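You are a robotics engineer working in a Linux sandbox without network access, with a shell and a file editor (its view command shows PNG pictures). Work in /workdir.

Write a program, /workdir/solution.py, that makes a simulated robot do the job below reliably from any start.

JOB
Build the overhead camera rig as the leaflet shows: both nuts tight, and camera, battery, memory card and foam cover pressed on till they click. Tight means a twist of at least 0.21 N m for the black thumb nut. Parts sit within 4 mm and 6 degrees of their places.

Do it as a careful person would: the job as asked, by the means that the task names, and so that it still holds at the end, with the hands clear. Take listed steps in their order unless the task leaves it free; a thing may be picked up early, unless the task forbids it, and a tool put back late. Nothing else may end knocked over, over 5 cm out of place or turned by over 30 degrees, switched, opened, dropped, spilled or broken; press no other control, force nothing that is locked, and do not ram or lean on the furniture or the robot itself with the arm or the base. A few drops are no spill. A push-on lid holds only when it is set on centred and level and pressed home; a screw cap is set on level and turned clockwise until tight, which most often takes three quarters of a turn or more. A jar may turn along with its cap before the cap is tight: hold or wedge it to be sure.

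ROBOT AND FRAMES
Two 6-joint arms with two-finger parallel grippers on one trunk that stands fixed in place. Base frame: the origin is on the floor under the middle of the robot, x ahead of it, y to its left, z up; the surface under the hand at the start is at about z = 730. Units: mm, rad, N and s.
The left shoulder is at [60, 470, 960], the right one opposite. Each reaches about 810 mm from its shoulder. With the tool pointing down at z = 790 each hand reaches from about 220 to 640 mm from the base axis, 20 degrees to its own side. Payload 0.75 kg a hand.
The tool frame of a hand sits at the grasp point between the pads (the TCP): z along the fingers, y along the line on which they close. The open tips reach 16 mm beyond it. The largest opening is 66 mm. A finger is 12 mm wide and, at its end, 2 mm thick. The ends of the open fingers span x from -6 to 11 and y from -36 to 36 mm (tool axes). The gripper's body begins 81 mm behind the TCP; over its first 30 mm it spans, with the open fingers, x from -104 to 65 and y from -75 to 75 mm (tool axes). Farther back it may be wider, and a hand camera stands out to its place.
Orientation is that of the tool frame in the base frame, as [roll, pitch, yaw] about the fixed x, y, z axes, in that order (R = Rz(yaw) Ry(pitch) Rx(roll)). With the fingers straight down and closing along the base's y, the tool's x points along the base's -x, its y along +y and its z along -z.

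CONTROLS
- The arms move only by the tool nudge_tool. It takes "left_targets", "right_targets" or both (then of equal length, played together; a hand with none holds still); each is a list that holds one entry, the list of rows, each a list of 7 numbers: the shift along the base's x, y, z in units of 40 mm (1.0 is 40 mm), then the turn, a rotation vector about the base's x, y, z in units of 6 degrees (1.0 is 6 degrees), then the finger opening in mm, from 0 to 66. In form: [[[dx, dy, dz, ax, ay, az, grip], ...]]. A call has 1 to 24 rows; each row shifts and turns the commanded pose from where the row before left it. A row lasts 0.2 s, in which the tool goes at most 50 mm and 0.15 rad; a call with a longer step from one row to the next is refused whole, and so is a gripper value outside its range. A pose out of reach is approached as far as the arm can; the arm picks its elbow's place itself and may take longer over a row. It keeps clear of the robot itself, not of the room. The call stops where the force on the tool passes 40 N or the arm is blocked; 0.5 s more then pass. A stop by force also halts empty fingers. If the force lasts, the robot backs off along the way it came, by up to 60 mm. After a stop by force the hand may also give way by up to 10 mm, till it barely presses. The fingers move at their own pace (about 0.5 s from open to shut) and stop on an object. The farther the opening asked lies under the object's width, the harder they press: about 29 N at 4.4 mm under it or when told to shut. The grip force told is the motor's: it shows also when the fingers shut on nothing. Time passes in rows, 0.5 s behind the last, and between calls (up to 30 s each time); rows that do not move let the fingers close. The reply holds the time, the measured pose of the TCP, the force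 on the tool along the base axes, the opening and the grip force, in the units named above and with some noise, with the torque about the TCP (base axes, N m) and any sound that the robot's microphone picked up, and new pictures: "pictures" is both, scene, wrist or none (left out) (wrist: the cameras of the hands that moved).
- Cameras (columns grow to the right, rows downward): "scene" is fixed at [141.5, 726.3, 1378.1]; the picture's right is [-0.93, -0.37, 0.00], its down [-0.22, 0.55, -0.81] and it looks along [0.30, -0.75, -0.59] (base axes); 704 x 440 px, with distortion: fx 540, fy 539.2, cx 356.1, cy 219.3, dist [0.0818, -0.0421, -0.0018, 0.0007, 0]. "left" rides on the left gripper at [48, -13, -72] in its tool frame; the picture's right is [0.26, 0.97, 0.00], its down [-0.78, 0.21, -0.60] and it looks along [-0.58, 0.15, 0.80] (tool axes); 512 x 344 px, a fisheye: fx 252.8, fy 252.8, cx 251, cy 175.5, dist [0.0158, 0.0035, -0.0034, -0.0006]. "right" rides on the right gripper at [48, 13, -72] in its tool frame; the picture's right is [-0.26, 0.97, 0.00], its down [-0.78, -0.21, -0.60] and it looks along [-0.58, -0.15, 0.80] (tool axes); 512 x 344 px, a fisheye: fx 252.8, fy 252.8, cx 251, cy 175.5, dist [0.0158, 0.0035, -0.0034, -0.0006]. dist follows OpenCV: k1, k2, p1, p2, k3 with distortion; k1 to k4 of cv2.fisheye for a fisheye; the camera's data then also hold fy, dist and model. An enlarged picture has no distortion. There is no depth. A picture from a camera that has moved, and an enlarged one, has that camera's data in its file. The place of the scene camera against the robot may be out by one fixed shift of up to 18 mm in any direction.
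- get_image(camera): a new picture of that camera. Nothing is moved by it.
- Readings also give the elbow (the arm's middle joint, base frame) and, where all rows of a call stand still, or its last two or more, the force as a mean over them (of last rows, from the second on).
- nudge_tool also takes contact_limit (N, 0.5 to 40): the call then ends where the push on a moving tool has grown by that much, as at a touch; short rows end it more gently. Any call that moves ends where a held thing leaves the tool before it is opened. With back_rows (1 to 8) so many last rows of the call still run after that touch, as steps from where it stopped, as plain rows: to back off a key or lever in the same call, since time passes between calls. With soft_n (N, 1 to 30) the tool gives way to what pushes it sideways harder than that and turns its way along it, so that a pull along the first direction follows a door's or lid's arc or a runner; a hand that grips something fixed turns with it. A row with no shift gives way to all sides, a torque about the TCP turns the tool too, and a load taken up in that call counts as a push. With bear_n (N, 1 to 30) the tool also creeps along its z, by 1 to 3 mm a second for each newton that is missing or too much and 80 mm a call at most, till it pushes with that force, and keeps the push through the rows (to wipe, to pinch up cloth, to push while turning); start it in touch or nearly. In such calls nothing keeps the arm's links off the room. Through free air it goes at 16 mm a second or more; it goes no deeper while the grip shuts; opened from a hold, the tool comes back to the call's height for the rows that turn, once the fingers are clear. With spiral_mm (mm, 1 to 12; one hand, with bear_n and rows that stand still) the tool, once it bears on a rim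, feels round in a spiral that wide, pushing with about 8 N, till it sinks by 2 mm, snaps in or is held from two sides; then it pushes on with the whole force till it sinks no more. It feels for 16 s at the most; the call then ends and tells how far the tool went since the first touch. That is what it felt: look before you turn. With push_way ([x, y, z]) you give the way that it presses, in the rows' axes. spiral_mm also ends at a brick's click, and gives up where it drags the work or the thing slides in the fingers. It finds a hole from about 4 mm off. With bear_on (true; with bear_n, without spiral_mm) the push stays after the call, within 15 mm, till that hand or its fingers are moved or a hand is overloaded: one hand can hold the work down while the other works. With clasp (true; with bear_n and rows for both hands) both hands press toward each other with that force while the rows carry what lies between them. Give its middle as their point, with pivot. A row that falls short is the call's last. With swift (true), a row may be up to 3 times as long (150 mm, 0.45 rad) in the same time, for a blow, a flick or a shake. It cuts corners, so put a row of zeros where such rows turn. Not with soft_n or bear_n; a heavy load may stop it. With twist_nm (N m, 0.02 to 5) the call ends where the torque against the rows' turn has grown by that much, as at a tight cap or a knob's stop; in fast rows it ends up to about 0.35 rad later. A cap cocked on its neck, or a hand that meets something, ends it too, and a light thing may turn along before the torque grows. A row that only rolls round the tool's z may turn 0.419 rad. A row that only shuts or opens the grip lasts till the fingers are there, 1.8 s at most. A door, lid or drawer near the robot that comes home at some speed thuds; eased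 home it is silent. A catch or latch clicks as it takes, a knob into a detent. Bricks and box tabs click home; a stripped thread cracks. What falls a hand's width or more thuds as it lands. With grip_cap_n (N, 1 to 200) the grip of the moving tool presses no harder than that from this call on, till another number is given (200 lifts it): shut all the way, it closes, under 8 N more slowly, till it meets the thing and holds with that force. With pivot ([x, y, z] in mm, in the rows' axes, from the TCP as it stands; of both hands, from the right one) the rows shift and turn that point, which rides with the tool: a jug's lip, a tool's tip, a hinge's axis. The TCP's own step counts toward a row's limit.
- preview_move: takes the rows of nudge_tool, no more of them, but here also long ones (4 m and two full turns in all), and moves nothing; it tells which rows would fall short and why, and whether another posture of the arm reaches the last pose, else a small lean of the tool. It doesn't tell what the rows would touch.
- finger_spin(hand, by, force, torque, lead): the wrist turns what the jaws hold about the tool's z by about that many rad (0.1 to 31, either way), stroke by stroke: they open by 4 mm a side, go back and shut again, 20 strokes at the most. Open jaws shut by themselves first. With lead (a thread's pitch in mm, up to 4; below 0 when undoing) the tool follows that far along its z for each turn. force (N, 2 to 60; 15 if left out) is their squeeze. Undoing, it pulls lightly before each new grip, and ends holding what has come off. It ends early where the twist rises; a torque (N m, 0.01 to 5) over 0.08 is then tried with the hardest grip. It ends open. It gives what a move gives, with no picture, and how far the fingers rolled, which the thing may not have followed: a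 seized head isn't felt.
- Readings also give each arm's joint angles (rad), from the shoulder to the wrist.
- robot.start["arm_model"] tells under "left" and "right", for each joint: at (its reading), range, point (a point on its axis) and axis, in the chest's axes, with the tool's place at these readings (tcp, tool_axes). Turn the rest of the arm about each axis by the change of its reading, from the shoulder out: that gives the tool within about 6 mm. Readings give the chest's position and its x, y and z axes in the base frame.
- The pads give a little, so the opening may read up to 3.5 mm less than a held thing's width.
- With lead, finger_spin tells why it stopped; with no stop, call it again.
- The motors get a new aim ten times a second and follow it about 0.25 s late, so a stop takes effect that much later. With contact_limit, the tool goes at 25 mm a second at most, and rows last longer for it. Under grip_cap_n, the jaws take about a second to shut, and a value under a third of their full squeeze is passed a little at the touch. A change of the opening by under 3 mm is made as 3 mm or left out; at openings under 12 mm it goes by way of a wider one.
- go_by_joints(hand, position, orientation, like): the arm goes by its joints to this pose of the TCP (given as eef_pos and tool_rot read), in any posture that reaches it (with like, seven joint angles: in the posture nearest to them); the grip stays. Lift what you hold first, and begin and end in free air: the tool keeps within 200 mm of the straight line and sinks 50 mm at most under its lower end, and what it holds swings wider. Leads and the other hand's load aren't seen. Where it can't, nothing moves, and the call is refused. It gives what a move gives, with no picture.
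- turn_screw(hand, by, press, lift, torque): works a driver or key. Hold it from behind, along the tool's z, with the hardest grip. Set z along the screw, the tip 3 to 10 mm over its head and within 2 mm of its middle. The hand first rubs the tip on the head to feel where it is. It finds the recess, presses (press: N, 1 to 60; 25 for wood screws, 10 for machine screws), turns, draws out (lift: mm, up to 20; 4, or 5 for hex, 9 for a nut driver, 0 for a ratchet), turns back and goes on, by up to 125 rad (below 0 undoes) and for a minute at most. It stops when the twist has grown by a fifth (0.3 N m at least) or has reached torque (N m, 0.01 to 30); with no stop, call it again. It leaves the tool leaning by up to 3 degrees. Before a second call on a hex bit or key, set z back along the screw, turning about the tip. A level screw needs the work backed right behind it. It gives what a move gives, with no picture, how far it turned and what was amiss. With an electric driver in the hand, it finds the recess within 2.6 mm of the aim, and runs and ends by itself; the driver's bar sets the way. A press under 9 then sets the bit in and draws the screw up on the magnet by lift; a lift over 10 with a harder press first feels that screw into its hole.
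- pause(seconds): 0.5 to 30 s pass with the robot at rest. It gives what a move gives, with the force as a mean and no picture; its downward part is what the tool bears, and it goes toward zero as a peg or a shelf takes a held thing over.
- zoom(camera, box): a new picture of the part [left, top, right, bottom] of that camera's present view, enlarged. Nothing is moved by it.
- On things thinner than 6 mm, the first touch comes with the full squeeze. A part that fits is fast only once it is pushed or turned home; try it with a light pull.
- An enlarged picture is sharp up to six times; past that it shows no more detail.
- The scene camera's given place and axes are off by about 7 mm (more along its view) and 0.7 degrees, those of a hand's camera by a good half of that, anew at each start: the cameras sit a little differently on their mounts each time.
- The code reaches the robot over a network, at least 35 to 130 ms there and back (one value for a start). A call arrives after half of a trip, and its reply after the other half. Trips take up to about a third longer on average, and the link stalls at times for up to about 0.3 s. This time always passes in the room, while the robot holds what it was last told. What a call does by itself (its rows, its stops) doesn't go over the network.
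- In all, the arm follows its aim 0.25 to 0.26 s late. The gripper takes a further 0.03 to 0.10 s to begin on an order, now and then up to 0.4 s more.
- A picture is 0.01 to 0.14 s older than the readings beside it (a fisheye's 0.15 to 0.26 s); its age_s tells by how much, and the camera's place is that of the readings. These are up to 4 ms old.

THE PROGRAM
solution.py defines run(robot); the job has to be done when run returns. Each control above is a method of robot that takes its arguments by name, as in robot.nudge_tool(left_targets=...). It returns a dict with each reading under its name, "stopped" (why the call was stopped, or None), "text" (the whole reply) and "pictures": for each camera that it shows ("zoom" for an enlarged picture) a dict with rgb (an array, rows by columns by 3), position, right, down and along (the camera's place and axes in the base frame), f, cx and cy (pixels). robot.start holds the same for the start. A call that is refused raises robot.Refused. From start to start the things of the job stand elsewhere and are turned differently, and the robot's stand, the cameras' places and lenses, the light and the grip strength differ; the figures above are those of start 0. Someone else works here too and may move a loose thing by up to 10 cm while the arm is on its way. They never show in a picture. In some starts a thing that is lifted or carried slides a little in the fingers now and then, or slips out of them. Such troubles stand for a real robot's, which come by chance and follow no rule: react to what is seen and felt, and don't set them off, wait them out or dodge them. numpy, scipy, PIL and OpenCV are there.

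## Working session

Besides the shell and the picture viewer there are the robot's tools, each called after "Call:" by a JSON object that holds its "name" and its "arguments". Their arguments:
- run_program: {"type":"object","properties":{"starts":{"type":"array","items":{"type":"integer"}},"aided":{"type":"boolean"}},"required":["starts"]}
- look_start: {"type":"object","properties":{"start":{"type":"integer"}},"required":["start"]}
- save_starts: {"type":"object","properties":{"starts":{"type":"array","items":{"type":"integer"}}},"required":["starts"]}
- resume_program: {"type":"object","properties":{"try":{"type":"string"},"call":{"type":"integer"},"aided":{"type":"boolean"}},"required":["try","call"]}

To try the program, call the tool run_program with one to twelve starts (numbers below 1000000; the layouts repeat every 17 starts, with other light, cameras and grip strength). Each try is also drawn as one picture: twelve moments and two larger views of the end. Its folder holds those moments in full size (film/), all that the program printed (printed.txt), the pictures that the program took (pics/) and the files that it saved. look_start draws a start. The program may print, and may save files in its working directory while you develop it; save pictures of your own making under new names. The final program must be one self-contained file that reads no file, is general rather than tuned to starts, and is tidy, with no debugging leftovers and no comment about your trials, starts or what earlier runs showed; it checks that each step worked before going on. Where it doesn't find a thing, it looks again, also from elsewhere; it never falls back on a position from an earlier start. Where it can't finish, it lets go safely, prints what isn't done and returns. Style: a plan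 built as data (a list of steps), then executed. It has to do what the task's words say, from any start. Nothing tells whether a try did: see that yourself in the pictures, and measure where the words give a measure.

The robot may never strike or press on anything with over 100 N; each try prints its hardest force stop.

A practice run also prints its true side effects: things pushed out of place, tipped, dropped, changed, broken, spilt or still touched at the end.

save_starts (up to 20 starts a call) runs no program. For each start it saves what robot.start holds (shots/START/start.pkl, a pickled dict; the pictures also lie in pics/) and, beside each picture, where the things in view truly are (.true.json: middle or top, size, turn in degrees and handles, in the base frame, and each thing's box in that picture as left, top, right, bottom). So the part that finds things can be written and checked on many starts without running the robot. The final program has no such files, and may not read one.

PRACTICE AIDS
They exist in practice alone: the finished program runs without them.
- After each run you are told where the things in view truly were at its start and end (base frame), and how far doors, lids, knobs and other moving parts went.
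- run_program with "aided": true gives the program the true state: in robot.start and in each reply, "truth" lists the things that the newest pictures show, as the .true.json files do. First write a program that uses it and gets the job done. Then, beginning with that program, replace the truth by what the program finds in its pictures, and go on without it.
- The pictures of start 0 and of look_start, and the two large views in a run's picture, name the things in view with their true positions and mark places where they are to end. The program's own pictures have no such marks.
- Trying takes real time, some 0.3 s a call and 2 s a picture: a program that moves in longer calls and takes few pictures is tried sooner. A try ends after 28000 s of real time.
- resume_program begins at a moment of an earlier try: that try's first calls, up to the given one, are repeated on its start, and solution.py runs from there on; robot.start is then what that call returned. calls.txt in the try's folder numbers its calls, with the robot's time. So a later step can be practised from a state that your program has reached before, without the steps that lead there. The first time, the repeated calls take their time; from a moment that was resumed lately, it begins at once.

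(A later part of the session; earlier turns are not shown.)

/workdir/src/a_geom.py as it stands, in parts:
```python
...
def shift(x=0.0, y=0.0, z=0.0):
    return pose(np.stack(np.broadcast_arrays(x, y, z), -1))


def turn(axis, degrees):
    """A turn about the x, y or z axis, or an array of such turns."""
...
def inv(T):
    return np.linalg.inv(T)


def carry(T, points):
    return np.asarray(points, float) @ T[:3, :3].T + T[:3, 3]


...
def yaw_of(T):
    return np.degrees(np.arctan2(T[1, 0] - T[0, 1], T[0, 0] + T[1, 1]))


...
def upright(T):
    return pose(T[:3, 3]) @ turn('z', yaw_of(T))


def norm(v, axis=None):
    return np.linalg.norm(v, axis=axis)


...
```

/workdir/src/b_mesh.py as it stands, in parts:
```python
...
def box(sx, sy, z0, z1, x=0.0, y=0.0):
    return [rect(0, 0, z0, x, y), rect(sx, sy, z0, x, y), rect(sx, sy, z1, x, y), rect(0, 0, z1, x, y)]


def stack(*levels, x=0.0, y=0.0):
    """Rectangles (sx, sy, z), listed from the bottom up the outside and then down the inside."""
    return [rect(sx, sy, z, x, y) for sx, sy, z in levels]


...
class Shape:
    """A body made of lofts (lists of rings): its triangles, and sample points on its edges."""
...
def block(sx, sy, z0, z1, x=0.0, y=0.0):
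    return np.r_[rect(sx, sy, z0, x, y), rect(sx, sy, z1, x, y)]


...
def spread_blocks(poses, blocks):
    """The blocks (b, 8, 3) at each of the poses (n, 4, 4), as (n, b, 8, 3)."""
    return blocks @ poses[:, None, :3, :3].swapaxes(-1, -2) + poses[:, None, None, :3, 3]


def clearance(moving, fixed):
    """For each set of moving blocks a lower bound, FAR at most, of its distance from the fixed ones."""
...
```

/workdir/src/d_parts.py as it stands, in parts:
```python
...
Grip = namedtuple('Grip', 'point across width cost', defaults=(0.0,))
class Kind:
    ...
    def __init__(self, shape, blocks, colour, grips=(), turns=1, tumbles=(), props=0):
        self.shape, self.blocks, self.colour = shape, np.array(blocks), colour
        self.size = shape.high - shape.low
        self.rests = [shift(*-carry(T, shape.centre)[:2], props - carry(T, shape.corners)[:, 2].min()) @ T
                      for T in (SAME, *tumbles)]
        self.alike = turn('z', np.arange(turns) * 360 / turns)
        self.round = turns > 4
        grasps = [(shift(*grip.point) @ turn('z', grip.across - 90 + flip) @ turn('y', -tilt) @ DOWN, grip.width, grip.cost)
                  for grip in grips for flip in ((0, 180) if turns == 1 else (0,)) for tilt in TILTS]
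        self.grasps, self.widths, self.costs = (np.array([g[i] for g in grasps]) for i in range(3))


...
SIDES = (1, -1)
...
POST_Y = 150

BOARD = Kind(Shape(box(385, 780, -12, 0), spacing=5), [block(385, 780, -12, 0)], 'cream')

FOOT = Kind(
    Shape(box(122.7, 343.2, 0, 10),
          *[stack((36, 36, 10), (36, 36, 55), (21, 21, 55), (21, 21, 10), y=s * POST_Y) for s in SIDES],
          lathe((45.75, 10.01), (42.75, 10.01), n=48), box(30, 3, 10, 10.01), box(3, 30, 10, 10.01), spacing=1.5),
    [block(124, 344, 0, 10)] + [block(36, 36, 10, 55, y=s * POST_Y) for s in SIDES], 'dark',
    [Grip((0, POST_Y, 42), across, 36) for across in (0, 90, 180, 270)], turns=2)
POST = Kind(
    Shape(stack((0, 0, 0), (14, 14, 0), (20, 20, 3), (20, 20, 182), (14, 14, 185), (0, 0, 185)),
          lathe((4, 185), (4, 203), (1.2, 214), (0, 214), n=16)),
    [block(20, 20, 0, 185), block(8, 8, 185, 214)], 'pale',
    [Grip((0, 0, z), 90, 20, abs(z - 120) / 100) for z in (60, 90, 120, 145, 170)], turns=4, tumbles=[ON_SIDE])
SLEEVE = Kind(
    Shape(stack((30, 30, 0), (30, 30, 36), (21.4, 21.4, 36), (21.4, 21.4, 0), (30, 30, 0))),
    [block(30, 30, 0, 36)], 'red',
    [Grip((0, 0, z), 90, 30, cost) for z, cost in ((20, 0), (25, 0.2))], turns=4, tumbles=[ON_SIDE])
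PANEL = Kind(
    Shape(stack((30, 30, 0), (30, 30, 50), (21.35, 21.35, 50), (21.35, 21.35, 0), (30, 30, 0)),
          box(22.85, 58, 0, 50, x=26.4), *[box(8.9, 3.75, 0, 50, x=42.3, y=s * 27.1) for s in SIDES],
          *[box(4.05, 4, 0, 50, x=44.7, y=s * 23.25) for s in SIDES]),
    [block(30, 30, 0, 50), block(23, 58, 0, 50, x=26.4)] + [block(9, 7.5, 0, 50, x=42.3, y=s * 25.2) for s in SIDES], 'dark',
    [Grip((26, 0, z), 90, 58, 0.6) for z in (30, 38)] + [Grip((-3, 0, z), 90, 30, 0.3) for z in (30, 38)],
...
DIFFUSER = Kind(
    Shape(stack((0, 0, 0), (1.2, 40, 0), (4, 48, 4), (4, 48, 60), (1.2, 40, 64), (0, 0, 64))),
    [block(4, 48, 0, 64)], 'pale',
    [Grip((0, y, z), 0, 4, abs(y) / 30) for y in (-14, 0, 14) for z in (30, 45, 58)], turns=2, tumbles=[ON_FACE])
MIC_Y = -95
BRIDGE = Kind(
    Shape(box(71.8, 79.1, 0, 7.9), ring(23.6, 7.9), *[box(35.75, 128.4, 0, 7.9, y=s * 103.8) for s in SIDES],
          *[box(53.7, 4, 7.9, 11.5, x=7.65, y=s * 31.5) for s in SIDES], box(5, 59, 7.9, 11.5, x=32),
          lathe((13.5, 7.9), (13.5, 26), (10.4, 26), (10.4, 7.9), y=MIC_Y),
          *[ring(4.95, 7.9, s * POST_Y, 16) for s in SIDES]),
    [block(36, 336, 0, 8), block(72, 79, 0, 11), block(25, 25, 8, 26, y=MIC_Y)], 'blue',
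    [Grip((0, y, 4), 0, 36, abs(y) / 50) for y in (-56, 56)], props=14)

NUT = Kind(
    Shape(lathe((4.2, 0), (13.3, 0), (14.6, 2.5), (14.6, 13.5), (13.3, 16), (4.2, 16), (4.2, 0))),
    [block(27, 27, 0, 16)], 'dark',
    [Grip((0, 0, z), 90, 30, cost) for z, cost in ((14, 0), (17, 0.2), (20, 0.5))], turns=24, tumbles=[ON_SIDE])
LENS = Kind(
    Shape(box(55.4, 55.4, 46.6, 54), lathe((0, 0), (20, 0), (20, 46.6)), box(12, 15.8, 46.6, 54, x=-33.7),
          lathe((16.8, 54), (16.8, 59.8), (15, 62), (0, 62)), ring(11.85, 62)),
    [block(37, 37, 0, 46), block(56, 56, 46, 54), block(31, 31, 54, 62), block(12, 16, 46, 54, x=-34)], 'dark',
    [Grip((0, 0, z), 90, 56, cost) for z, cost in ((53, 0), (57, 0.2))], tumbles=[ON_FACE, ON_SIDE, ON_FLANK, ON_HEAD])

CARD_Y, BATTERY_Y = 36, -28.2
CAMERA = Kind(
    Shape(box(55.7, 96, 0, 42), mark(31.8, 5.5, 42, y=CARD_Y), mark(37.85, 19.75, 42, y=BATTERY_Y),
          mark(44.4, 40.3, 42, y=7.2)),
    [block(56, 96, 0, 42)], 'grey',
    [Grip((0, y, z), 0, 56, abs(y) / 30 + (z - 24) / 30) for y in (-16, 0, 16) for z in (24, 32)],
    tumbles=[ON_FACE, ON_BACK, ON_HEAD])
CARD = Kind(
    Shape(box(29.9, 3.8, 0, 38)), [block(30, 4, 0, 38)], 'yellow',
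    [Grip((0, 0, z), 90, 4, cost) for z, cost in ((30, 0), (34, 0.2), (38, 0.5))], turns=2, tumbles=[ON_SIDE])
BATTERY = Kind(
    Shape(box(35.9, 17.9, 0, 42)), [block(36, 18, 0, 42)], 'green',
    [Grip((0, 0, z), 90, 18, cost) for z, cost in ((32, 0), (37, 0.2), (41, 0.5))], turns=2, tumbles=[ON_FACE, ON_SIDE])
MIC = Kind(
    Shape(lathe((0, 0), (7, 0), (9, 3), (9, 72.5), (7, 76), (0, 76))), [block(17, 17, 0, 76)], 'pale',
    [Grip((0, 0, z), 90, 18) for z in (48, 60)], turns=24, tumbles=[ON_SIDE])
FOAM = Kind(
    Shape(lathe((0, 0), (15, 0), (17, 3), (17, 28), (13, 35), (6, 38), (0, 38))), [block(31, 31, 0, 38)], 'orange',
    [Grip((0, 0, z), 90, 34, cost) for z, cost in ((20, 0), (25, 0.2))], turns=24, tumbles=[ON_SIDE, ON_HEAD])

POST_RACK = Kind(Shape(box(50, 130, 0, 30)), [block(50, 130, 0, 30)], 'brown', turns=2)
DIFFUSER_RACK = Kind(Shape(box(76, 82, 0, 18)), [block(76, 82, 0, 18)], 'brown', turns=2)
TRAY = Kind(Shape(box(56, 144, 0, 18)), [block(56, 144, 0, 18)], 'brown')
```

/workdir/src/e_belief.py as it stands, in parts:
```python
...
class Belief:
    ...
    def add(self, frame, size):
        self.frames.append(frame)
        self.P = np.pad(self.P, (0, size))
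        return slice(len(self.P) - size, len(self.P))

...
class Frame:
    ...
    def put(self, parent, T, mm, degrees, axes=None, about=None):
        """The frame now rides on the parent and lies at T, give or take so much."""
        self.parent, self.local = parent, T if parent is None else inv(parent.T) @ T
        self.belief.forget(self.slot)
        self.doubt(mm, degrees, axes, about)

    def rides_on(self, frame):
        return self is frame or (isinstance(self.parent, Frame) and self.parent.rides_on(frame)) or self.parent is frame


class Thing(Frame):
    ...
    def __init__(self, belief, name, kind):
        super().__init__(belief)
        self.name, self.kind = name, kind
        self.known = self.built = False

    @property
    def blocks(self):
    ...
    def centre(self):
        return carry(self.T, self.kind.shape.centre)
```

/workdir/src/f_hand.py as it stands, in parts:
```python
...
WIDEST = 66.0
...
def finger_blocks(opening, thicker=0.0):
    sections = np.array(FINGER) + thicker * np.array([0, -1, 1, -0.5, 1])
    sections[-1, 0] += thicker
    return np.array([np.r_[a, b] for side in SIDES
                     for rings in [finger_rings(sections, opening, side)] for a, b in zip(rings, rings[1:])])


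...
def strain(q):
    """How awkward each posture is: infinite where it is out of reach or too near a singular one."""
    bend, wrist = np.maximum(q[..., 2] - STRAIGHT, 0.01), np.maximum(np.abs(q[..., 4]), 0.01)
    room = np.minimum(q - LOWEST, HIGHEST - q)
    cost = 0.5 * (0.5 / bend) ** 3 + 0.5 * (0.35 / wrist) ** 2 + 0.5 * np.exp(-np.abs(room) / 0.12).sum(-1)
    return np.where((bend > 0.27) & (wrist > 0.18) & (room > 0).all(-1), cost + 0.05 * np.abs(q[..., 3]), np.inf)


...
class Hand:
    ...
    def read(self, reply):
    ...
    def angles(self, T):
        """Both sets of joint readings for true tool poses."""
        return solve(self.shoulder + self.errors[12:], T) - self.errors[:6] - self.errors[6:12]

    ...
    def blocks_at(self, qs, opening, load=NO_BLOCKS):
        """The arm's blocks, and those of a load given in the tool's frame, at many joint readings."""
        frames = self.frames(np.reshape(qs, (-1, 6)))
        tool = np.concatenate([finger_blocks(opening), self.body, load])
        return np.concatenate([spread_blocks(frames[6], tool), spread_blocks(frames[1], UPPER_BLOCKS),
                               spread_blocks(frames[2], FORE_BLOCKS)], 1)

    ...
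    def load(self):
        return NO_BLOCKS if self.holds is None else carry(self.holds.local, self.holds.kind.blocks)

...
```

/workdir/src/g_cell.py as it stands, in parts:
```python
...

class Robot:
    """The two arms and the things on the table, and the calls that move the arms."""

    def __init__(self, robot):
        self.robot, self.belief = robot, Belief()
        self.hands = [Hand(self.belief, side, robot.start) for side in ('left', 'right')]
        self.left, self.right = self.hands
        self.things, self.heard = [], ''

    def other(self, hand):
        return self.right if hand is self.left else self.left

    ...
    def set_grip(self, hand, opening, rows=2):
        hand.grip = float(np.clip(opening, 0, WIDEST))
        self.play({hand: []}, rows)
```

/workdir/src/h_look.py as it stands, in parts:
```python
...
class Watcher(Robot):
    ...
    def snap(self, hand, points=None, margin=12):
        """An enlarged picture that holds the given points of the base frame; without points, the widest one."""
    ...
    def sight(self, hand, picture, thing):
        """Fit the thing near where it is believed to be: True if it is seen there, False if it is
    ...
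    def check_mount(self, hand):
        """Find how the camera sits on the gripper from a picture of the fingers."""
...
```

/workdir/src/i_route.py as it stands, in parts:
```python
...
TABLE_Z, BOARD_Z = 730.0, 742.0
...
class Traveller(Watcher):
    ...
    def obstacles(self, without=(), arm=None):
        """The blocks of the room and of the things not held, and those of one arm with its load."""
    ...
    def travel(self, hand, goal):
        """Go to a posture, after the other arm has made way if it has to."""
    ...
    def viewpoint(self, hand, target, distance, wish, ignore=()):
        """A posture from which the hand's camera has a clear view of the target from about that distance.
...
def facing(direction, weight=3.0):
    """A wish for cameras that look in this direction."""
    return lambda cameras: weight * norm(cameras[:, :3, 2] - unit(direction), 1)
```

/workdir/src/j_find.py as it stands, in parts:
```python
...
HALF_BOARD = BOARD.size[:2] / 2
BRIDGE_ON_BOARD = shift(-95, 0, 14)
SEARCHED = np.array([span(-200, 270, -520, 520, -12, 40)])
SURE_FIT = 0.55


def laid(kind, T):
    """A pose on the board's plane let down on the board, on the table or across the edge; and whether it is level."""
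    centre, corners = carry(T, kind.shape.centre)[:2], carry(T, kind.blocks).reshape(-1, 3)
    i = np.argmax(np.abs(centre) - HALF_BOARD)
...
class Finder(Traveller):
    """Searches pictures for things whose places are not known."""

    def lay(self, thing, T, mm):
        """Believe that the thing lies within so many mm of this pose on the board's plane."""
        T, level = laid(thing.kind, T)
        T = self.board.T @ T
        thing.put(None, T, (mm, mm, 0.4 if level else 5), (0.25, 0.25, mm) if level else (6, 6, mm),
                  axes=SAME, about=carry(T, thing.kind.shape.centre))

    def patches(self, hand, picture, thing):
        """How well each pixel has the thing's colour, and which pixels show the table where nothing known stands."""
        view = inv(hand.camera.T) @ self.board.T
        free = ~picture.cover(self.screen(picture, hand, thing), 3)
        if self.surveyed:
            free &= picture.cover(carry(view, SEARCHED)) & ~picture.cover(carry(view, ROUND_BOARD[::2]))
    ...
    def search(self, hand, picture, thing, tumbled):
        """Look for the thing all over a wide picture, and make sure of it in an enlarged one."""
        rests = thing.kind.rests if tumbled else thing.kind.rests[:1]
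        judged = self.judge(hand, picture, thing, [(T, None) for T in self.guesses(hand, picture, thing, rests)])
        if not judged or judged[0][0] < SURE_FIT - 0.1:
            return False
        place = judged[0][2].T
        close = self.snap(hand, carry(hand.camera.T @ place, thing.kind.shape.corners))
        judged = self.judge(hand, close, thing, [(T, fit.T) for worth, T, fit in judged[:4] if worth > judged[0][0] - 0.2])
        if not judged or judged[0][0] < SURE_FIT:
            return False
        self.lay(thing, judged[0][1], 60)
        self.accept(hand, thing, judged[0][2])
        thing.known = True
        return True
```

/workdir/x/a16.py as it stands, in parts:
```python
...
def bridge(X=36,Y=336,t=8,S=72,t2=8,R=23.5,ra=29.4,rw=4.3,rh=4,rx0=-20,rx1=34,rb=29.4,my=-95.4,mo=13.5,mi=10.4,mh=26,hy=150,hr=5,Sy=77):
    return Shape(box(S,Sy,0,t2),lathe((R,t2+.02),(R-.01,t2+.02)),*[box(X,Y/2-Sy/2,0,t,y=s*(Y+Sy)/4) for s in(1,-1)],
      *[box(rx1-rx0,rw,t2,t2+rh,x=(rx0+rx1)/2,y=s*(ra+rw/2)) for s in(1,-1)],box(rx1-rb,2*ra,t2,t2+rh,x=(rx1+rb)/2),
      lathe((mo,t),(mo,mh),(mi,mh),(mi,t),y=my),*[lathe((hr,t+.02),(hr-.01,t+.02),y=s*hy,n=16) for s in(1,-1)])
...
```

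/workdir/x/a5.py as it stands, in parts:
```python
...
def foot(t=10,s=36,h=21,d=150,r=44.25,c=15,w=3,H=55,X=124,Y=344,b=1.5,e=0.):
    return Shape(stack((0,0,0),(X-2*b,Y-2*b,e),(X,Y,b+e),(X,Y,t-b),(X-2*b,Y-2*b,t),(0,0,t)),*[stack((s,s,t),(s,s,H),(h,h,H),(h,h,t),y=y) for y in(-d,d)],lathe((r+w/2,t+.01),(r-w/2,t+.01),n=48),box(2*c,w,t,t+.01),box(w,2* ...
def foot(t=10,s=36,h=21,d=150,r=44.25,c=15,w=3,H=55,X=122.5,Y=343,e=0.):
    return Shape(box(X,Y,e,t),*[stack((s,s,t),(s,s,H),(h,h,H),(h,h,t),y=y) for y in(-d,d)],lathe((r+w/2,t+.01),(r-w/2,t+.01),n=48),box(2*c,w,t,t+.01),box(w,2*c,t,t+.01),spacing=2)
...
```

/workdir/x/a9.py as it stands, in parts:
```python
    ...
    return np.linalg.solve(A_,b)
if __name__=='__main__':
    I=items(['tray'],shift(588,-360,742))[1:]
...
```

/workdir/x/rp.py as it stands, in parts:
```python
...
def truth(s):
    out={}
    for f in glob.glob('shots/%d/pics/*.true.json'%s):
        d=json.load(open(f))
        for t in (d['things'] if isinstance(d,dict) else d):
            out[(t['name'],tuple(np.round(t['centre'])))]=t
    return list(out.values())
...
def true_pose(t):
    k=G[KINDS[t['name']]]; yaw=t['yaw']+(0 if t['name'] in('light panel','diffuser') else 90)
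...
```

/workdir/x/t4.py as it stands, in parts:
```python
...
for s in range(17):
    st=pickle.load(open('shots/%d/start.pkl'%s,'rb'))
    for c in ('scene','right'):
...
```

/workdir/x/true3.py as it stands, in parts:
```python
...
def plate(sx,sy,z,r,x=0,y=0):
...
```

View /workdir/v/m1.png

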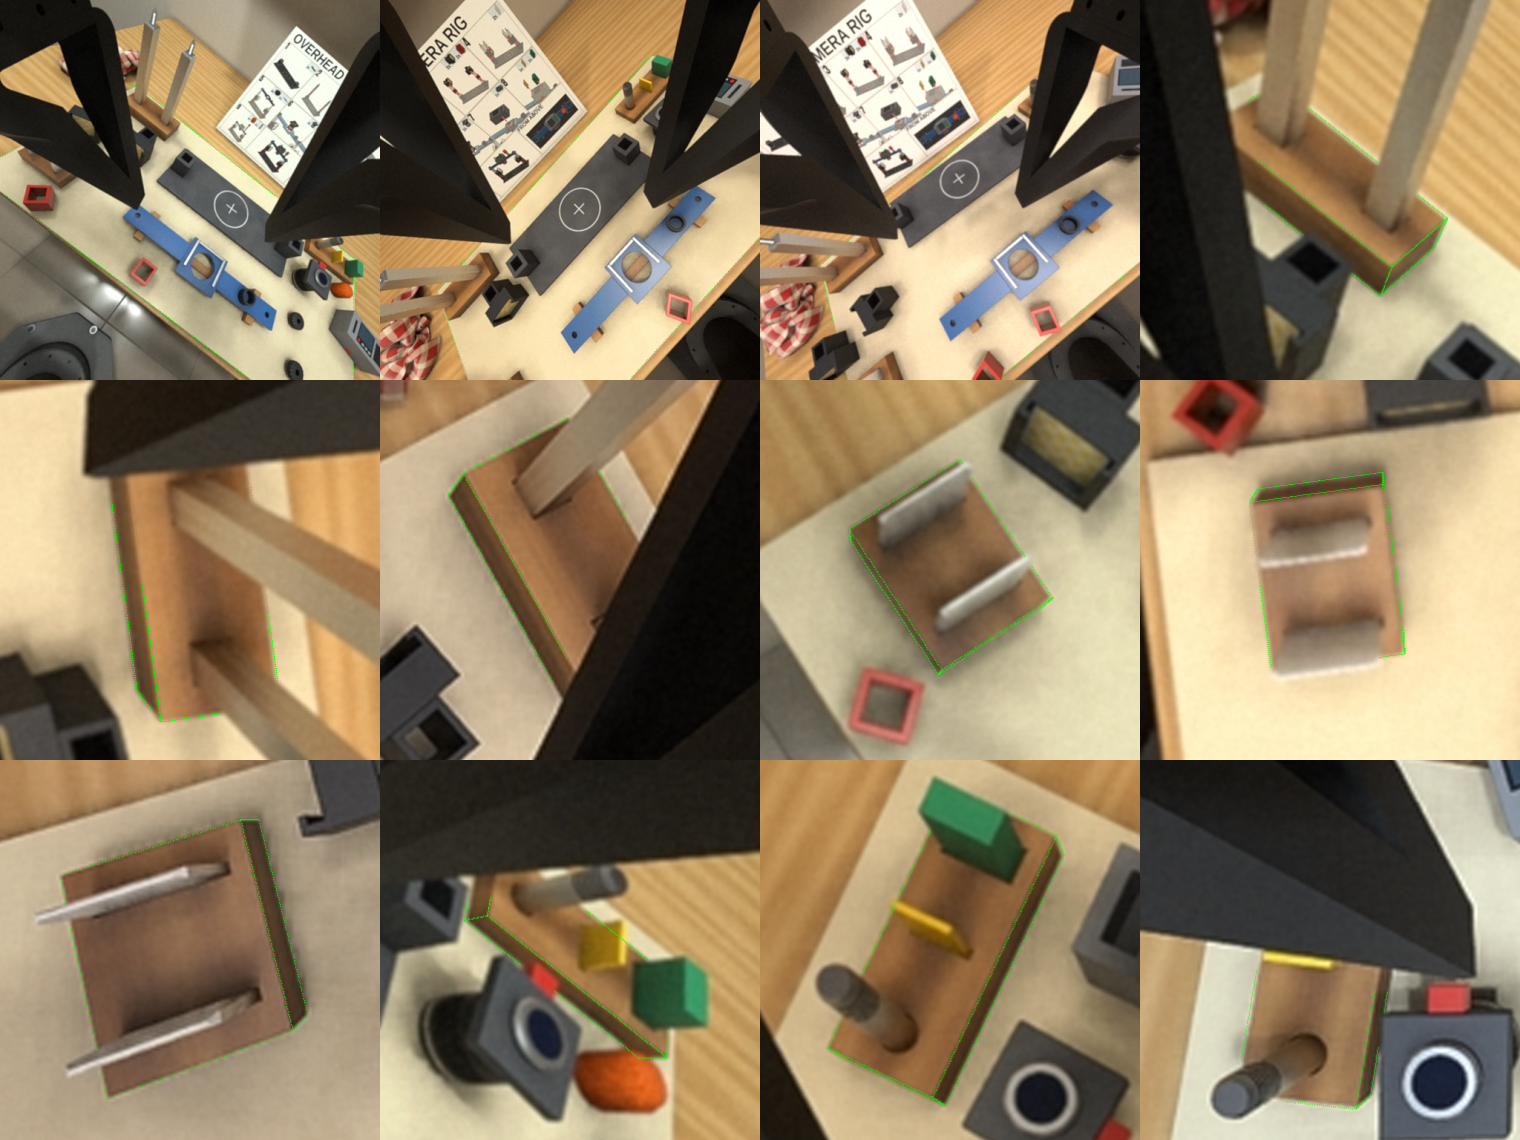

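```bash
cd /workdir && ./py - <<'E'
s=open('src/d_parts.py').read()
s=s.replace("Shape(box(385, 780, -12, 0), spacing=5), [block(385, 780, -12, 0)]","Shape(box(380, 780, -12, 0), spacing=5), [block(380, 780, -12, 0)]")
s=s.replace("Shape(box(50, 130, 0, 30)), [block(50, 130, 0, 30)]","Shape(box(60, 132, 0, 28)), [block(60, 132, 0, 28)]")
s=s.replace("Shape(box(76, 82, 0, 18)), [block(76, 82, 0, 18)]","Shape(box(66, 84, 0, 24.5)), [block(66, 84, 0, 24.5)]")
s+='''
# The kit's racks, where they usually stand on the board, and what they hold.
RACKS = [('post rack', POST_RACK, shift(125, 290), [('post', POST, shift(0, s * 40, 5)) for s in SIDES]),
         ('diffuser rack', DIFFUSER_RACK, shift(-100, 325),
          [('diffuser', DIFFUSER, shift(0, s * 25, 4) @ turn('z', 90)) for s in SIDES]),
         ('tray', TRAY, shift(125, -290), [('microphone', MIC, shift(0, 50, 4)), ('memory card', CARD, shift(0, 0, 6)),
                                           ('battery', BATTERY, shift(0, -50, 8))])]
LOOSE = [('bridge', BRIDGE), ('foot', FOOT), ('camera', CAMERA), ('light panel', PANEL), ('light panel', PANEL),
         ('lens', LENS), ('sleeve', SLEEVE), ('sleeve', SLEEVE), ('foam cover', FOAM), ('nut', NUT), ('nut', NUT)]
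'''
open('src/d_parts.py','w').write(s)

s=open('src/e_belief.py').read()
s=s.replace("        self.known = self.built = False\n","        self.known = self.built = False\n        self.sightings = 0\n")
open('src/e_belief.py','w').write(s)

s=open('src/j_find.py').read()
s=s.replace('''    """Searches pictures for things whose places are not known."""

''','''    """Searches pictures for things whose places are not known."""

    def __init__(self, robot):
        super().__init__(robot)
        self.bridge, self.foot = [self.add(name, kind) for name, kind in LOOSE][:2]

''')
s+='''
    def lay_out_kit(self):
        """The bridge's props tell where the board is, and the board where to look for the racks."""
        T = upright(self.bridge.T) @ inv(BRIDGE_ON_BOARD)
        self.board.put(None, shift(z=BOARD_Z - T[2, 3]) @ T, (40, 40, 0.3), (0.1, 0.1, 4))
        self.board.known = self.surveyed = True
        for name, kind, place, contents in RACKS:
            rack = self.add(name, kind)
            rack.put(self.board, self.board.T @ place, (5, 5, 0.3), (0.2, 0.2, 2))
            rack.known = True
            for part_name, part_kind, slot in contents:
                part = self.add(part_name, part_kind)
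                part.put(rack, rack.T @ slot, (0.6, 0.6, 0.5), (0.8, 0.8, 1.5))
                part.known = True

    def scan(self, hand, target, direction, distance, wanted=None, tumbled=False):
        """Take a wide picture of a place: sight the known things in it, and search it for the others."""
        q = self.viewpoint(hand, target, distance, facing(direction))
        if q is None:
            return
        self.travel(hand, q)
        picture = self.snap(hand)
        for thing in self.things:
            if thing.known and not any(thing.rides_on(h) for h in self.hands):
                thing.sightings += bool(self.sight(hand, picture, thing))
        absent = set()
        for thing in self.things if wanted is None else wanted:
            if not (thing.known or thing.kind in absent) and (self.surveyed or thing is self.bridge):
                if not self.search(hand, picture, thing, tumbled or thing.kind is FOAM):
                    absent.add(thing.kind)
                elif not self.surveyed:
                    self.lay_out_kit()
                    self.sight(hand, picture, self.board)

    def survey(self):
        """Calibrate the arms on the big parts, and find everything else."""
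        for hand in self.hands:
            self.set_grip(hand, 24, 3)
            self.check_mount(hand)
            hand.grip = WIDEST
        for k, ((x, y), (dx, dy, dz), distance) in enumerate(SURVEY):
            for hand in self.hands:
                self.scan(hand, carry(self.board.T, (x, y * hand.sign, 0)), (dx, dy * hand.sign, dz), distance,
                          None if k > 1 else [self.bridge, self.foot])
        for thing in self.things:
            if thing.kind.colour == 'brown' and not thing.sightings:
                thing.known = False
        for thing in self.things:
            self.find(thing)

    def find(self, thing):
        """Search for a thing from ever other places, first round where it was last believed to be."""
        last = carry(inv(self.board.T), thing.centre)[:2] if thing.sightings else None
        for tumbled in (thing.sightings > 0, True, True):
            spots = sorted(SEARCH_SPOTS, key=lambda spot: 0 if last is None else norm(spot - last))
            for x, y in ([] if last is None else [np.clip(last, -HALF_BOARD, HALF_BOARD)] * 2) + spots:
                if thing.known:
                    return
                hand = self.left if y > 0 else self.right
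                hand = self.other(hand) if hand.holds else hand
                direction = (*self.chance.uniform(-0.5, 0.5, 2) + (0.4, -0.3 * hand.sign), -1)
                self.scan(hand, carry(self.board.T, (x, y, 0)), direction, 300, tumbled=tumbled)
        if not thing.known:
            raise Lost('the %s is nowhere to be seen' % thing.name)
'''
s=s.replace("SURE_FIT = 0.55\n","""SURE_FIT = 0.55
# For the left hand, and mirrored for the right: a place on the board, the way to look at it, and from how far.
SURVEY = [((0, 0), (1, -0.5, -2), 380), ((40, 0), (0, -1, -1.5), 380), ((20, 100), (1, 0, -1), 400),
          ((-110, 200), (0, 0, -1), 330), ((20, 330), (0.5, 0, -1), 330)]
SEARCH_SPOTS = np.array([(x, y) for y in (380, -380, 190, -190, 0) for x in (-110, 80)], float)
""")
s=s.replace("        thing.known = True\n        return True\n","        thing.known, thing.sightings = True, thing.sightings + 1\n        return True\n")
open('src/j_find.py','w').write(s)

s=open('src/g_cell.py').read()
s=s.replace('''class Robot:''','''class Lost(Exception):
    """The job cannot go on."""


class Robot:''')
open('src/g_cell.py','w').write(s)
E
cat > src/k_plan.py <<'E'


# ---------------------------------------------------------------- choosing how to grip

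APPROACH = 42.0
FINGER_ROOM = 8.0
REGRASP = 2.5

# A hand at a posture that holds a thing by a grasp; T is the thing's pose, turned to suit the grasp.
Hold = namedtuple('Hold', 'cost hand grasp width T q')
NO_HOLD = Hold(np.inf, *[None] * 5)


def cheapest(holds):
    return min(holds, key=lambda hold: hold.cost, default=NO_HOLD)


def opening_for(width):
    return min(width + 2 * FINGER_ROOM, WIDEST)


def stations(tools, rise):
    """The tool's poses on the way up from a grasp, and last the one from which it comes in or to which it backs off."""
    heights = np.linspace(0, rise, int(rise / 30) + 2)
    return np.stack([shift(z=h) @ tools for h in heights] + [tools @ shift(z=-APPROACH / 2), tools @ shift(z=-APPROACH)], -3)


class Planner(Finder):
    """Chooses grasps that serve both where a thing lies and where it goes, with a regrasp between if need be."""

    def grasps(self, hand, thing):
        """The holds, not yet placed anywhere, that leave the thing itself clear of the gripper."""
        kind = thing.kind
        if thing is hand.holds:
            return [Hold(0.0, hand, inv(thing.local), hand.held_width, None, None)]
        holds = []
        for width in np.unique(kind.widths):
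            k = np.flatnonzero(kind.widths == width)
            tool = np.concatenate([finger_blocks(width + 4), hand.body])
            room = np.min([clearance(spread_blocks(kind.grasps[k] @ shift(z=-back), tool), kind.blocks) for back in (0, 20, 40)], 0)
            holds += [Hold(kind.costs[i], hand, kind.grasps[i], width, None, None) for i in k[room > 1]]
        return holds

    def reach(self, hand, tools, rise):
        """The postures along the stations of each tool pose, for either bend of the wrist, and their strain."""
        qs = hand.angles(stations(tools, rise)).swapaxes(-2, -3)
        cost = strain(qs)
        cost = 0.5 * (cost.max(-1) + cost[..., 0])
        cost[np.abs(qs - qs[..., :1, :]).max((-1, -2)) > 1.3] = np.inf
        lowest = (tools[..., 2, :3] @ hand.body.reshape(-1, 3).T).min(-1) + tools[..., 2, 3]
        cost[lowest < TABLE_Z + 4] = np.inf
        return cost, qs

    def placed(self, holds, thing, T, rise, without=()):
        """Those of one hand's holds that work with the thing at the pose T, each at its best posture."""
        if not holds:
            return []
        hand, poses = holds[0].hand, T @ thing.kind.alike
        cost, qs = self.reach(hand, poses @ np.array([hold.grasp for hold in holds])[:, None], rise)
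        cost, qs = cost.reshape(len(holds), -1), qs.reshape(len(holds), -1, *qs.shape[-2:])
        widths, fixed = np.array([hold.width for hold in holds]), self.obstacles((thing, *without))
        best, choice = np.full(len(holds), np.inf), np.zeros(len(holds), int)
        for trial in np.argsort(cost, 1).T[:20]:
            pending = np.flatnonzero(cost[np.arange(len(holds)), trial] < best - 0.1)
            for width in np.unique(widths[pending]):
                k = pending[widths[pending] == width]
                blocks = hand.blocks_at(qs[k, trial[k]], opening_for(width))
                room = np.minimum(clearance(blocks[:, :8], fixed), clearance(blocks[:, 8:], fixed) / 2 - 1)
                room = room.reshape(len(k), -1).min(1)
                total = np.where(room > 1, cost[k, trial[k]] + 3 / np.maximum(room, 1) - 3 / 14, np.inf)
                choice[k] = np.where(total < best[k], trial[k], choice[k])
                best[k] = np.minimum(best[k], total)
        return [hold._replace(cost=hold.cost + best[i], T=poses[choice[i] // 2], q=qs[i, choice[i]])
                for i, hold in enumerate(holds) if np.isfinite(best[i])]

    def hopes(self, holds, thing, poses):
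        """For each pose of the thing a lower bound of the cost of any of one hand's holds there."""
        if not holds:
            return np.full(len(poses), np.inf)
        alike = thing.kind.alike[::max(len(thing.kind.alike) // 8, 1)]
        tools = poses[:, None, None] @ alike[:, None] @ np.array([hold.grasp for hold in holds])
        return (strain(holds[0].hand.angles(tools)).min(-1) + [hold.cost for hold in holds]).min((1, 2))

    def spots(self, thing):
        """Upright poses on free parts of the board and of the foot's plate."""
        kind = thing.kind
        radius = norm(kind.size[:2]) / 2
        on_board = [self.board.T @ shift(x, y) for x in np.arange(-165 + radius, 150, 24) for y in np.arange(-216, 217, 36)]
        on_foot = [self.foot.T @ shift(x, y, 10) for x in (radius - 54, 0) for y in (-70, -35, 0, 35, 70)]
        places = np.array(on_board + on_foot)
        pad = np.array([block(2 * radius + 10, 2 * radius + 10, 3, 60)])
        places = places[clearance(spread_blocks(places, pad), self.obstacles([thing])) > 0]
        yaws = turn('z', np.arange(0, 360 / len(kind.alike), 30))
        return (places[:, None] @ yaws @ shift(*-kind.shape.centre[:2])).reshape(-1, 4, 4)

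    def meetings(self, thing):
        """Upright poses in the air over the board, where one hand may pass the thing to the other."""
        x = self.board.T[0, 3]
        places = np.array([shift(x + dx, y, z) for dx in (-110, -50) for y in (-70, 0, 70) for z in (820, 900, 1000)])
        yaws = turn('z', np.arange(0, 360 / len(thing.kind.alike), 22.5))
        poses = (places[:, None] @ yaws).reshape(-1, 4, 4)
        return poses[clearance(spread_blocks(poses, thing.kind.blocks), self.obstacles([thing])) > 25]

    def pairs(self, gives, takes):
        """The cheapest pair of holds by which two hands can have the thing at once."""
        best = (NO_HOLD, NO_HOLD)
        for give in sorted(gives, key=lambda hold: hold.cost)[:8]:
            fixed = give.hand.blocks_at(give.q[[0, -2, -1]], opening_for(give.width)).reshape(-1, 8, 3)
            for take in sorted(takes, key=lambda hold: hold.cost)[:8]:
                if give.cost + take.cost < best[0].cost + best[1].cost:
                    room = clearance(take.hand.blocks_at(take.q[[0, -2, -1]], opening_for(take.width)), fixed).min()
                    cost = take.cost + 12 / max(room, 1)
                    if room > 3 and give.cost + cost < best[0].cost + best[1].cost:
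                        best = (give, take._replace(cost=cost))
        return best

    def regrasp(self, thing, firsts, lasts, bound):
        """The cheapest way, under the bound, from one of the first holds to one of the last:
        the hold that leaves the thing, the one that takes it again, and whether they meet in the air."""
        firsts, lasts = ({hand: sorted((h for h in holds if h.hand is hand), key=lambda hold: hold.cost)[:24]
                          for hand in self.hands} for holds in (firsts, lasts))
        best = (NO_HOLD, NO_HOLD, False)
        for in_air in (False, True) if thing.kind.stands else (True,):
            poses = self.meetings(thing) if in_air else self.spots(thing)
            extra = REGRASP + (2.0 if in_air and thing.kind.stands else 0.0)
            hope = {(i, hand): self.hopes(holds[hand], thing, poses) for i, holds in enumerate((firsts, lasts)) for hand in self.hands}
            ways = sorted(((hope[0, a][k] + hope[1, b][k] + extra, k, a.sign, b.sign) for k in range(len(poses))
                           for a in self.hands for b in self.hands if a is not b or not in_air))
            for tried, (least, k, *signs) in enumerate(ways[:60]):
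                if least >= bound - 0.03 * tried or (tried >= 12 and best[0].cost < np.inf):
                    break
                a, b = (self.hands[sign < 0] for sign in signs)
                takes = self.placed(lasts[b], thing, poses[k], 25)
                gives = self.placed(firsts[a], thing, poses[k], 25) if takes else []
                give, take = self.pairs(gives, takes) if in_air else (cheapest(gives), cheapest(takes))
                if give.cost + take.cost + extra < bound:
                    bound, best = give.cost + take.cost + extra, (give, take, in_air)
        return bound, best
E
./py - <<'E'
s=open('/workdir/src/d_parts.py').read()
s=s.replace("        self.round = turns > 4\n","        self.round = turns > 4\n        self.stands = self.size[2] < 2.6 * self.size[:2].min()\n")
open('/workdir/src/d_parts.py','w').write(s)
E
cat > src/y_steps.py <<'E'


# ---------------------------------------------------------------- the plan

# A part, what it goes on and where it sits there, how far it slides in, and how it is made fast.
Step = namedtuple('Step', 'name kind base place depth finish short', defaults=('rest', 0.0))

BOTH = (('left', 1), ('right', -1))
PLAN = [
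    *[Step(side + ' post', POST, 'foot', shift(0, s * POST_Y, 10), 45) for side, s in BOTH],
    *[Step(side + ' sleeve', SLEEVE, side + ' post', shift(z=45), 169, short=4) for side, s in BOTH],
    *[Step(side + ' light panel', PANEL, side + ' post', shift(z=81) @ turn('z', -90 * s), 133, short=4) for side, s in BOTH],
    *[Step(side + ' diffuser', DIFFUSER, side + ' light panel', shift(40.3, 0, 3), 47, short=12) for side, s in BOTH],
    Step('bridge', BRIDGE, 'foot', shift(z=195), 29),
    *[Step(side + ' nut', NUT, side + ' post', shift(z=193), 21, 'screw') for side, s in BOTH],
    Step('lens', LENS, 'bridge', shift(z=7.9 - 46.6), 50),
    Step('camera', CAMERA, 'lens', shift(z=54), 8, 'click'),
    Step('memory card', CARD, 'camera', shift(0, CARD_Y, 16), 26, 'click', 8),
    Step('battery', BATTERY, 'camera', shift(0, BATTERY_Y, 12), 30, 'click', 8),
    Step('microphone', MIC, 'bridge', shift(0, MIC_Y, 8), 18),
    Step('foam cover', FOAM, 'microphone', shift(z=48), 28, 'click'),
]
E
cat > x/t7.py <<'E'
exec(open('x/rp.py').read())
FOAMXY={2:(68,-325),11:(-142,-405)}
def world(s,cls,drag=(0,0)):
    class Rb: start=pickle.load(open('shots/%d/start.pkl'%s,'rb'))
    w=cls(Rb()); TR=[true_pose(t) for t in truth(s)]
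    for t in w.things[1:]:
        k=[i for i,(kind,T) in enumerate(TR) if kind is t.kind]
        if k: T=TR.pop(k[0])[1]; t.put(None,T@turn('z',180*(t.kind is FOOT and abs(yaw_of(T))>90)),.5,.3); t.known=True
    w.lay_out_kit()
    for t in w.things:
        if not t.known: t.put(None,w.board.T@shift(*(FOAMXY.get(s,(-150,-360)) if t.kind is FOAM else (60,-390))),.5,.3); t.known=True
    w.foot.local=shift(*drag)@w.foot.local
    return w
def tilt(g): z=g[:3,2]; return int(round(np.degrees(np.arccos(np.clip(-z[2],-1,1)))*np.sign(-g[2,0]+1e-9)))
if __name__=='__main__':
  for a in sys.argv[1:]:
    s,*d=map(int,a.split(',')); w=world(s,Planner,d or (0,0)); names={'foot':w.foot}; out=[]; t0=time.time()
    for st in PLAN:
        T=names[st.base].T@st.place; best=None
        cands=[t for t in w.things if t.kind is st.kind and not t.built]
        lasts=[h for hand in w.hands for h in w.placed(w.grasps(hand,cands[0]),cands[0],shift(z=st.short)@T,st.depth+10-st.short)]
        for t in cands[:1]:
            rise=40 if t.parent is not None else 25
            firsts=[h for hand in w.hands for h in w.placed(w.grasps(hand,t),t,t.T,rise)]
            d=[(f.cost+l.cost,f,l) for f in firsts for l in lasts if f.hand is l.hand and np.array_equal(f.grasp,l.grasp)]
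            c,f,l=min(d,key=lambda e:e[0],default=(np.inf,None,None))
            b,(give,take,air)=w.regrasp(t,firsts,lasts,c)
            if give.cost<np.inf: txt='%s%d%s%s%d %.1f'%(give.hand.side[0],tilt(give.grasp),'~' if air else '_',take.hand.side[0],tilt(take.grasp),b)
            elif f: txt='%s%d %.1f'%(f.hand.side[0],tilt(f.grasp),c)
            else: txt='NONE(%d,%d)'%(len(firsts),len(lasts))
        out.append(''.join(x[0] for x in st.name.split())+':'+txt)
        t.put(names[st.base],T,.3,.3); t.built=True; names[st.name]=t
    print(a,'%.0fs'%(time.time()-t0),' | '.join(out),flush=True)
E
./py x/t7.py 0 4 2 2>&1 | cut -c1-600
```

```text
0 8s lp:l23 0.3 | rp:l23~r98 5.3 | ls:l0_l60 4.3 | rs:l-8_r60 4.5 | llp:l23 2.6 | rlp:l38_r45 4.3 | ld:l75 1.6 | rd:NONE(120,19) | b:r-23 3.8 | ln:r60 3.0 | rn:r-45 1.6 | l:NONE(21,0) | c:r-37 0.8 | mc:r-52 2.3 | b:r-52 1.9 | m:r30 0.3 | fc:r-45 0.4
4 12s lp:l75 0.4 | rp:l38~r75 4.6 | ls:l60 1.1 | rs:l-8_r60 4.6 | llp:l-8_l60 4.1 | rlp:l-8_r68 7.4 | ld:l68 1.5 | rd:NONE(120,19) | b:NONE(6,0) | ln:r-45_l-45 6.8 | rn:r-45 1.6 | l:NONE(25,0) | c:r53 4.7 | mc:NONE(40,27) | b:r68 2.2 | m:r38 0.4 | fc:r-45 0.5
2 8s lp:l75 0.5 | rp:l45~r90 4.7 | ls:l60 1.2 | rs:r60 1.4 | llp:l-15_l68 5.1 | rlp:l-8_r45 6.7 | ld:l68 1.6 | rd:NONE(120,19) | b:NONE(5,0) | ln:r-37_l-45 5.4 | rn:r-45 1.7 | l:NONE(30,0) | c:NONE(166,0) | mc:NONE(33,12) | b:r68 2.8 | m:r38 0.6 | fc:r53 1.2
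```

```bash
cd /workdir && ./py - <<'E'
s=open('src/k_plan.py').read()
old=s[s.index("    def pairs("):s.index("    def regrasp(")]
new='''    def pairs(self, gives, takes):
        """The cheapest pair of holds by which two hands can have the thing at once."""
        points = {id(hold): (hold.T @ hold.grasp)[:3, 3] for hold in gives + takes}
        pairs = sorted((pair for pair in itertools.product(gives, takes) if norm(points[id(pair[0])] - points[id(pair[1])]) > 24),
                       key=lambda pair: pair[0].cost + pair[1].cost)
        best = (NO_HOLD, NO_HOLD)
        for give, take in pairs[:50]:
            if give.cost + take.cost + 0.6 < best[0].cost + best[1].cost:
                one, other = (hold.hand.blocks_at(hold.q[[0, -2, -1]], opening_for(hold.width)) for hold in (give, take))
                room = min(clearance(one, other[0]).min(), clearance(other[1:], one[0]).min())
                cost = take.cost + 15 / max(room, 1)
                if room > 3 and give.cost + cost < best[0].cost + best[1].cost:
                    best = (give, take._replace(cost=cost))
        return best

'''
s=s.replace(old,new)
s=s.replace("key=lambda hold: hold.cost)[:24]\n","key=lambda hold: hold.cost)[:90]\n")
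open('src/k_plan.py','w').write(s)
s=open('src/d_parts.py').read()
s=s.replace("[Grip((0, y, 4), 0, 36, abs(y) / 50) for y in (-56, 56)], props=14)","[Grip((0, y, 4), 0, 36, 0.5) for y in (-56, 56)]\n    + [Grip((0, MIC_Y, 22), across, 27, 1 + abs(across - 90) / 60) for across in range(30, 151, 15)], props=14)")
s=s.replace("((53, 0), (57, 0.2))]","((54, 0), (57, 0.2), (60, 0.5))]")
s=s.replace("[block(36, 336, 0, 8), block(72, 79, 0, 11), block(25, 25, 8, 26, y=MIC_Y)]","[block(36, 336, 0, 8), block(72, 79, 0, 11), block(20, 20, 8, 26, y=MIC_Y)]")
open('src/d_parts.py','w').write(s)
s=open('src/y_steps.py').read()
s=s.replace("shift(z=7.9 - 46.6), 50)","shift(z=7.9 - 46.6), 50, short=7)")
open('src/y_steps.py','w').write(s)
E
(./py x/t7.py 0 4 4,-30,-28 4,-40,-10 > /tmp/a.txt 2>&1 &  ./py x/t7.py 2 2,-30,-28 2,-40,-10 2,-42,0 > /tmp/b.txt 2>&1; wait); cat /tmp/a.txt /tmp/b.txt | cut -c1-600
```

```text
0 6s lp:l23 0.3 | rp:l15~r83 8.2 | ls:l0_l60 4.3 | rs:l-8_r60 4.5 | llp:l23 2.6 | rlp:l38_r45 4.3 | ld:l75 1.6 | rd:l23~r68 7.6 | b:r-45 2.4 | ln:r60 3.0 | rn:r-45 1.6 | l:r-60 1.7 | c:r-37 0.8 | mc:r-52 2.3 | b:r-52 1.9 | m:r30 0.3 | fc:r-45 0.4
4 7s lp:l75 0.4 | rp:l30~r83 4.6 | ls:l60 1.1 | rs:l-8_r60 4.6 | llp:l-8_l60 4.1 | rlp:l-8_r68 7.4 | ld:l68 1.5 | rd:l23~r75 7.9 | b:r-45 2.5 | ln:r-45_l-45 5.1 | rn:r-45 1.6 | l:r68 3.2 | c:r53 4.3 | mc:NONE(40,27) | b:r68 2.2 | m:r38 0.4 | fc:r-45 0.5
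4,-30,-28 6s lp:l75 0.4 | rp:l30~r83 8.3 | ls:l60 1.1 | rs:l-8_r60 4.7 | llp:l8_l60 4.1 | rlp:l-8_r68 7.3 | ld:l68 1.5 | rd:l23~r68 7.7 | b:r-45 2.5 | ln:r60 3.2 | rn:r-45 1.5 | l:r-45 2.3 | c:r45 1.2 | mc:r68 2.4 | b:r68 2.1 | m:r38 0.4 | fc:r-45 0.4
4,-40,-10 6s lp:l75 0.3 | rp:l23~r98 5.8 | ls:l60 1.0 | rs:l-8_r60 4.5 | llp:l0_l60 4.1 | rlp:l-8_r68 7.3 | ld:l68 1.5 | rd:l23~r68 7.8 | b:r-45 2.4 | ln:r60 3.8 | rn:r-45 1.5 | l:r-45 2.3 | c:r45 1.3 | mc:r68 2.4 | b:r68 2.1 | m:r30 0.4 | fc:r-45 0.4
2 6s lp:l75 0.5 | rp:l-45~r90 4.8 | ls:l60 1.2 | rs:r60 1.4 | llp:l-15_l68 5.1 | rlp:l-8_r45 6.7 | ld:l68 1.6 | rd:l60~r-82 7.6 | b:r-45 2.5 | ln:r-37_l-45 5.4 | rn:r-45 1.7 | l:r60_r-60 4.5 | c:NONE(166,0) | mc:NONE(33,12) | b:r68 2.8 | m:r38 0.6 | fc:r53 1.2
2,-30,-28 6s lp:l75 0.5 | rp:l83~r98 5.3 | ls:l60 1.1 | rs:r60 1.4 | llp:l8_l60 4.6 | rlp:l-8_r45 4.9 | ld:l68 1.6 | rd:l60~r-82 7.6 | b:r-45 2.5 | ln:r-37_l-45 5.4 | rn:r-45 1.6 | l:NONE(0,17) | c:r53 2.1 | mc:r60 2.9 | b:r-37 2.7 | m:r45 0.6 | fc:r-30 1.0
2,-40,-10 6s lp:l75 0.5 | rp:l-37~r98 6.9 | ls:l60 1.1 | rs:r60 1.3 | llp:l8_l53 4.6 | rlp:l-8_r45 4.9 | ld:l68 1.5 | rd:l60~r-82 7.6 | b:r-45 2.5 | ln:r-37_l-45 5.4 | rn:r-45 1.6 | l:NONE(0,16) | c:r53 1.9 | mc:r60 3.0 | b:r68 2.7 | m:r38 0.5 | fc:r-30 1.0
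2,-42,0 6s lp:l75 0.4 | rp:l-45~r90 4.7 | ls:l60 1.1 | rs:r60 1.4 | llp:l8_l53 6.3 | rlp:l-8_r45 4.9 | ld:l68 1.5 | rd:l60~r-82 7.6 | b:r-45 2.5 | ln:r-37_l-45 5.4 | rn:r-45 1.6 | l:NONE(0,16) | c:r53 2.2 | mc:r60 3.1 | b:r68 2.7 | m:r38 0.5 | fc:r-30 1.1
```

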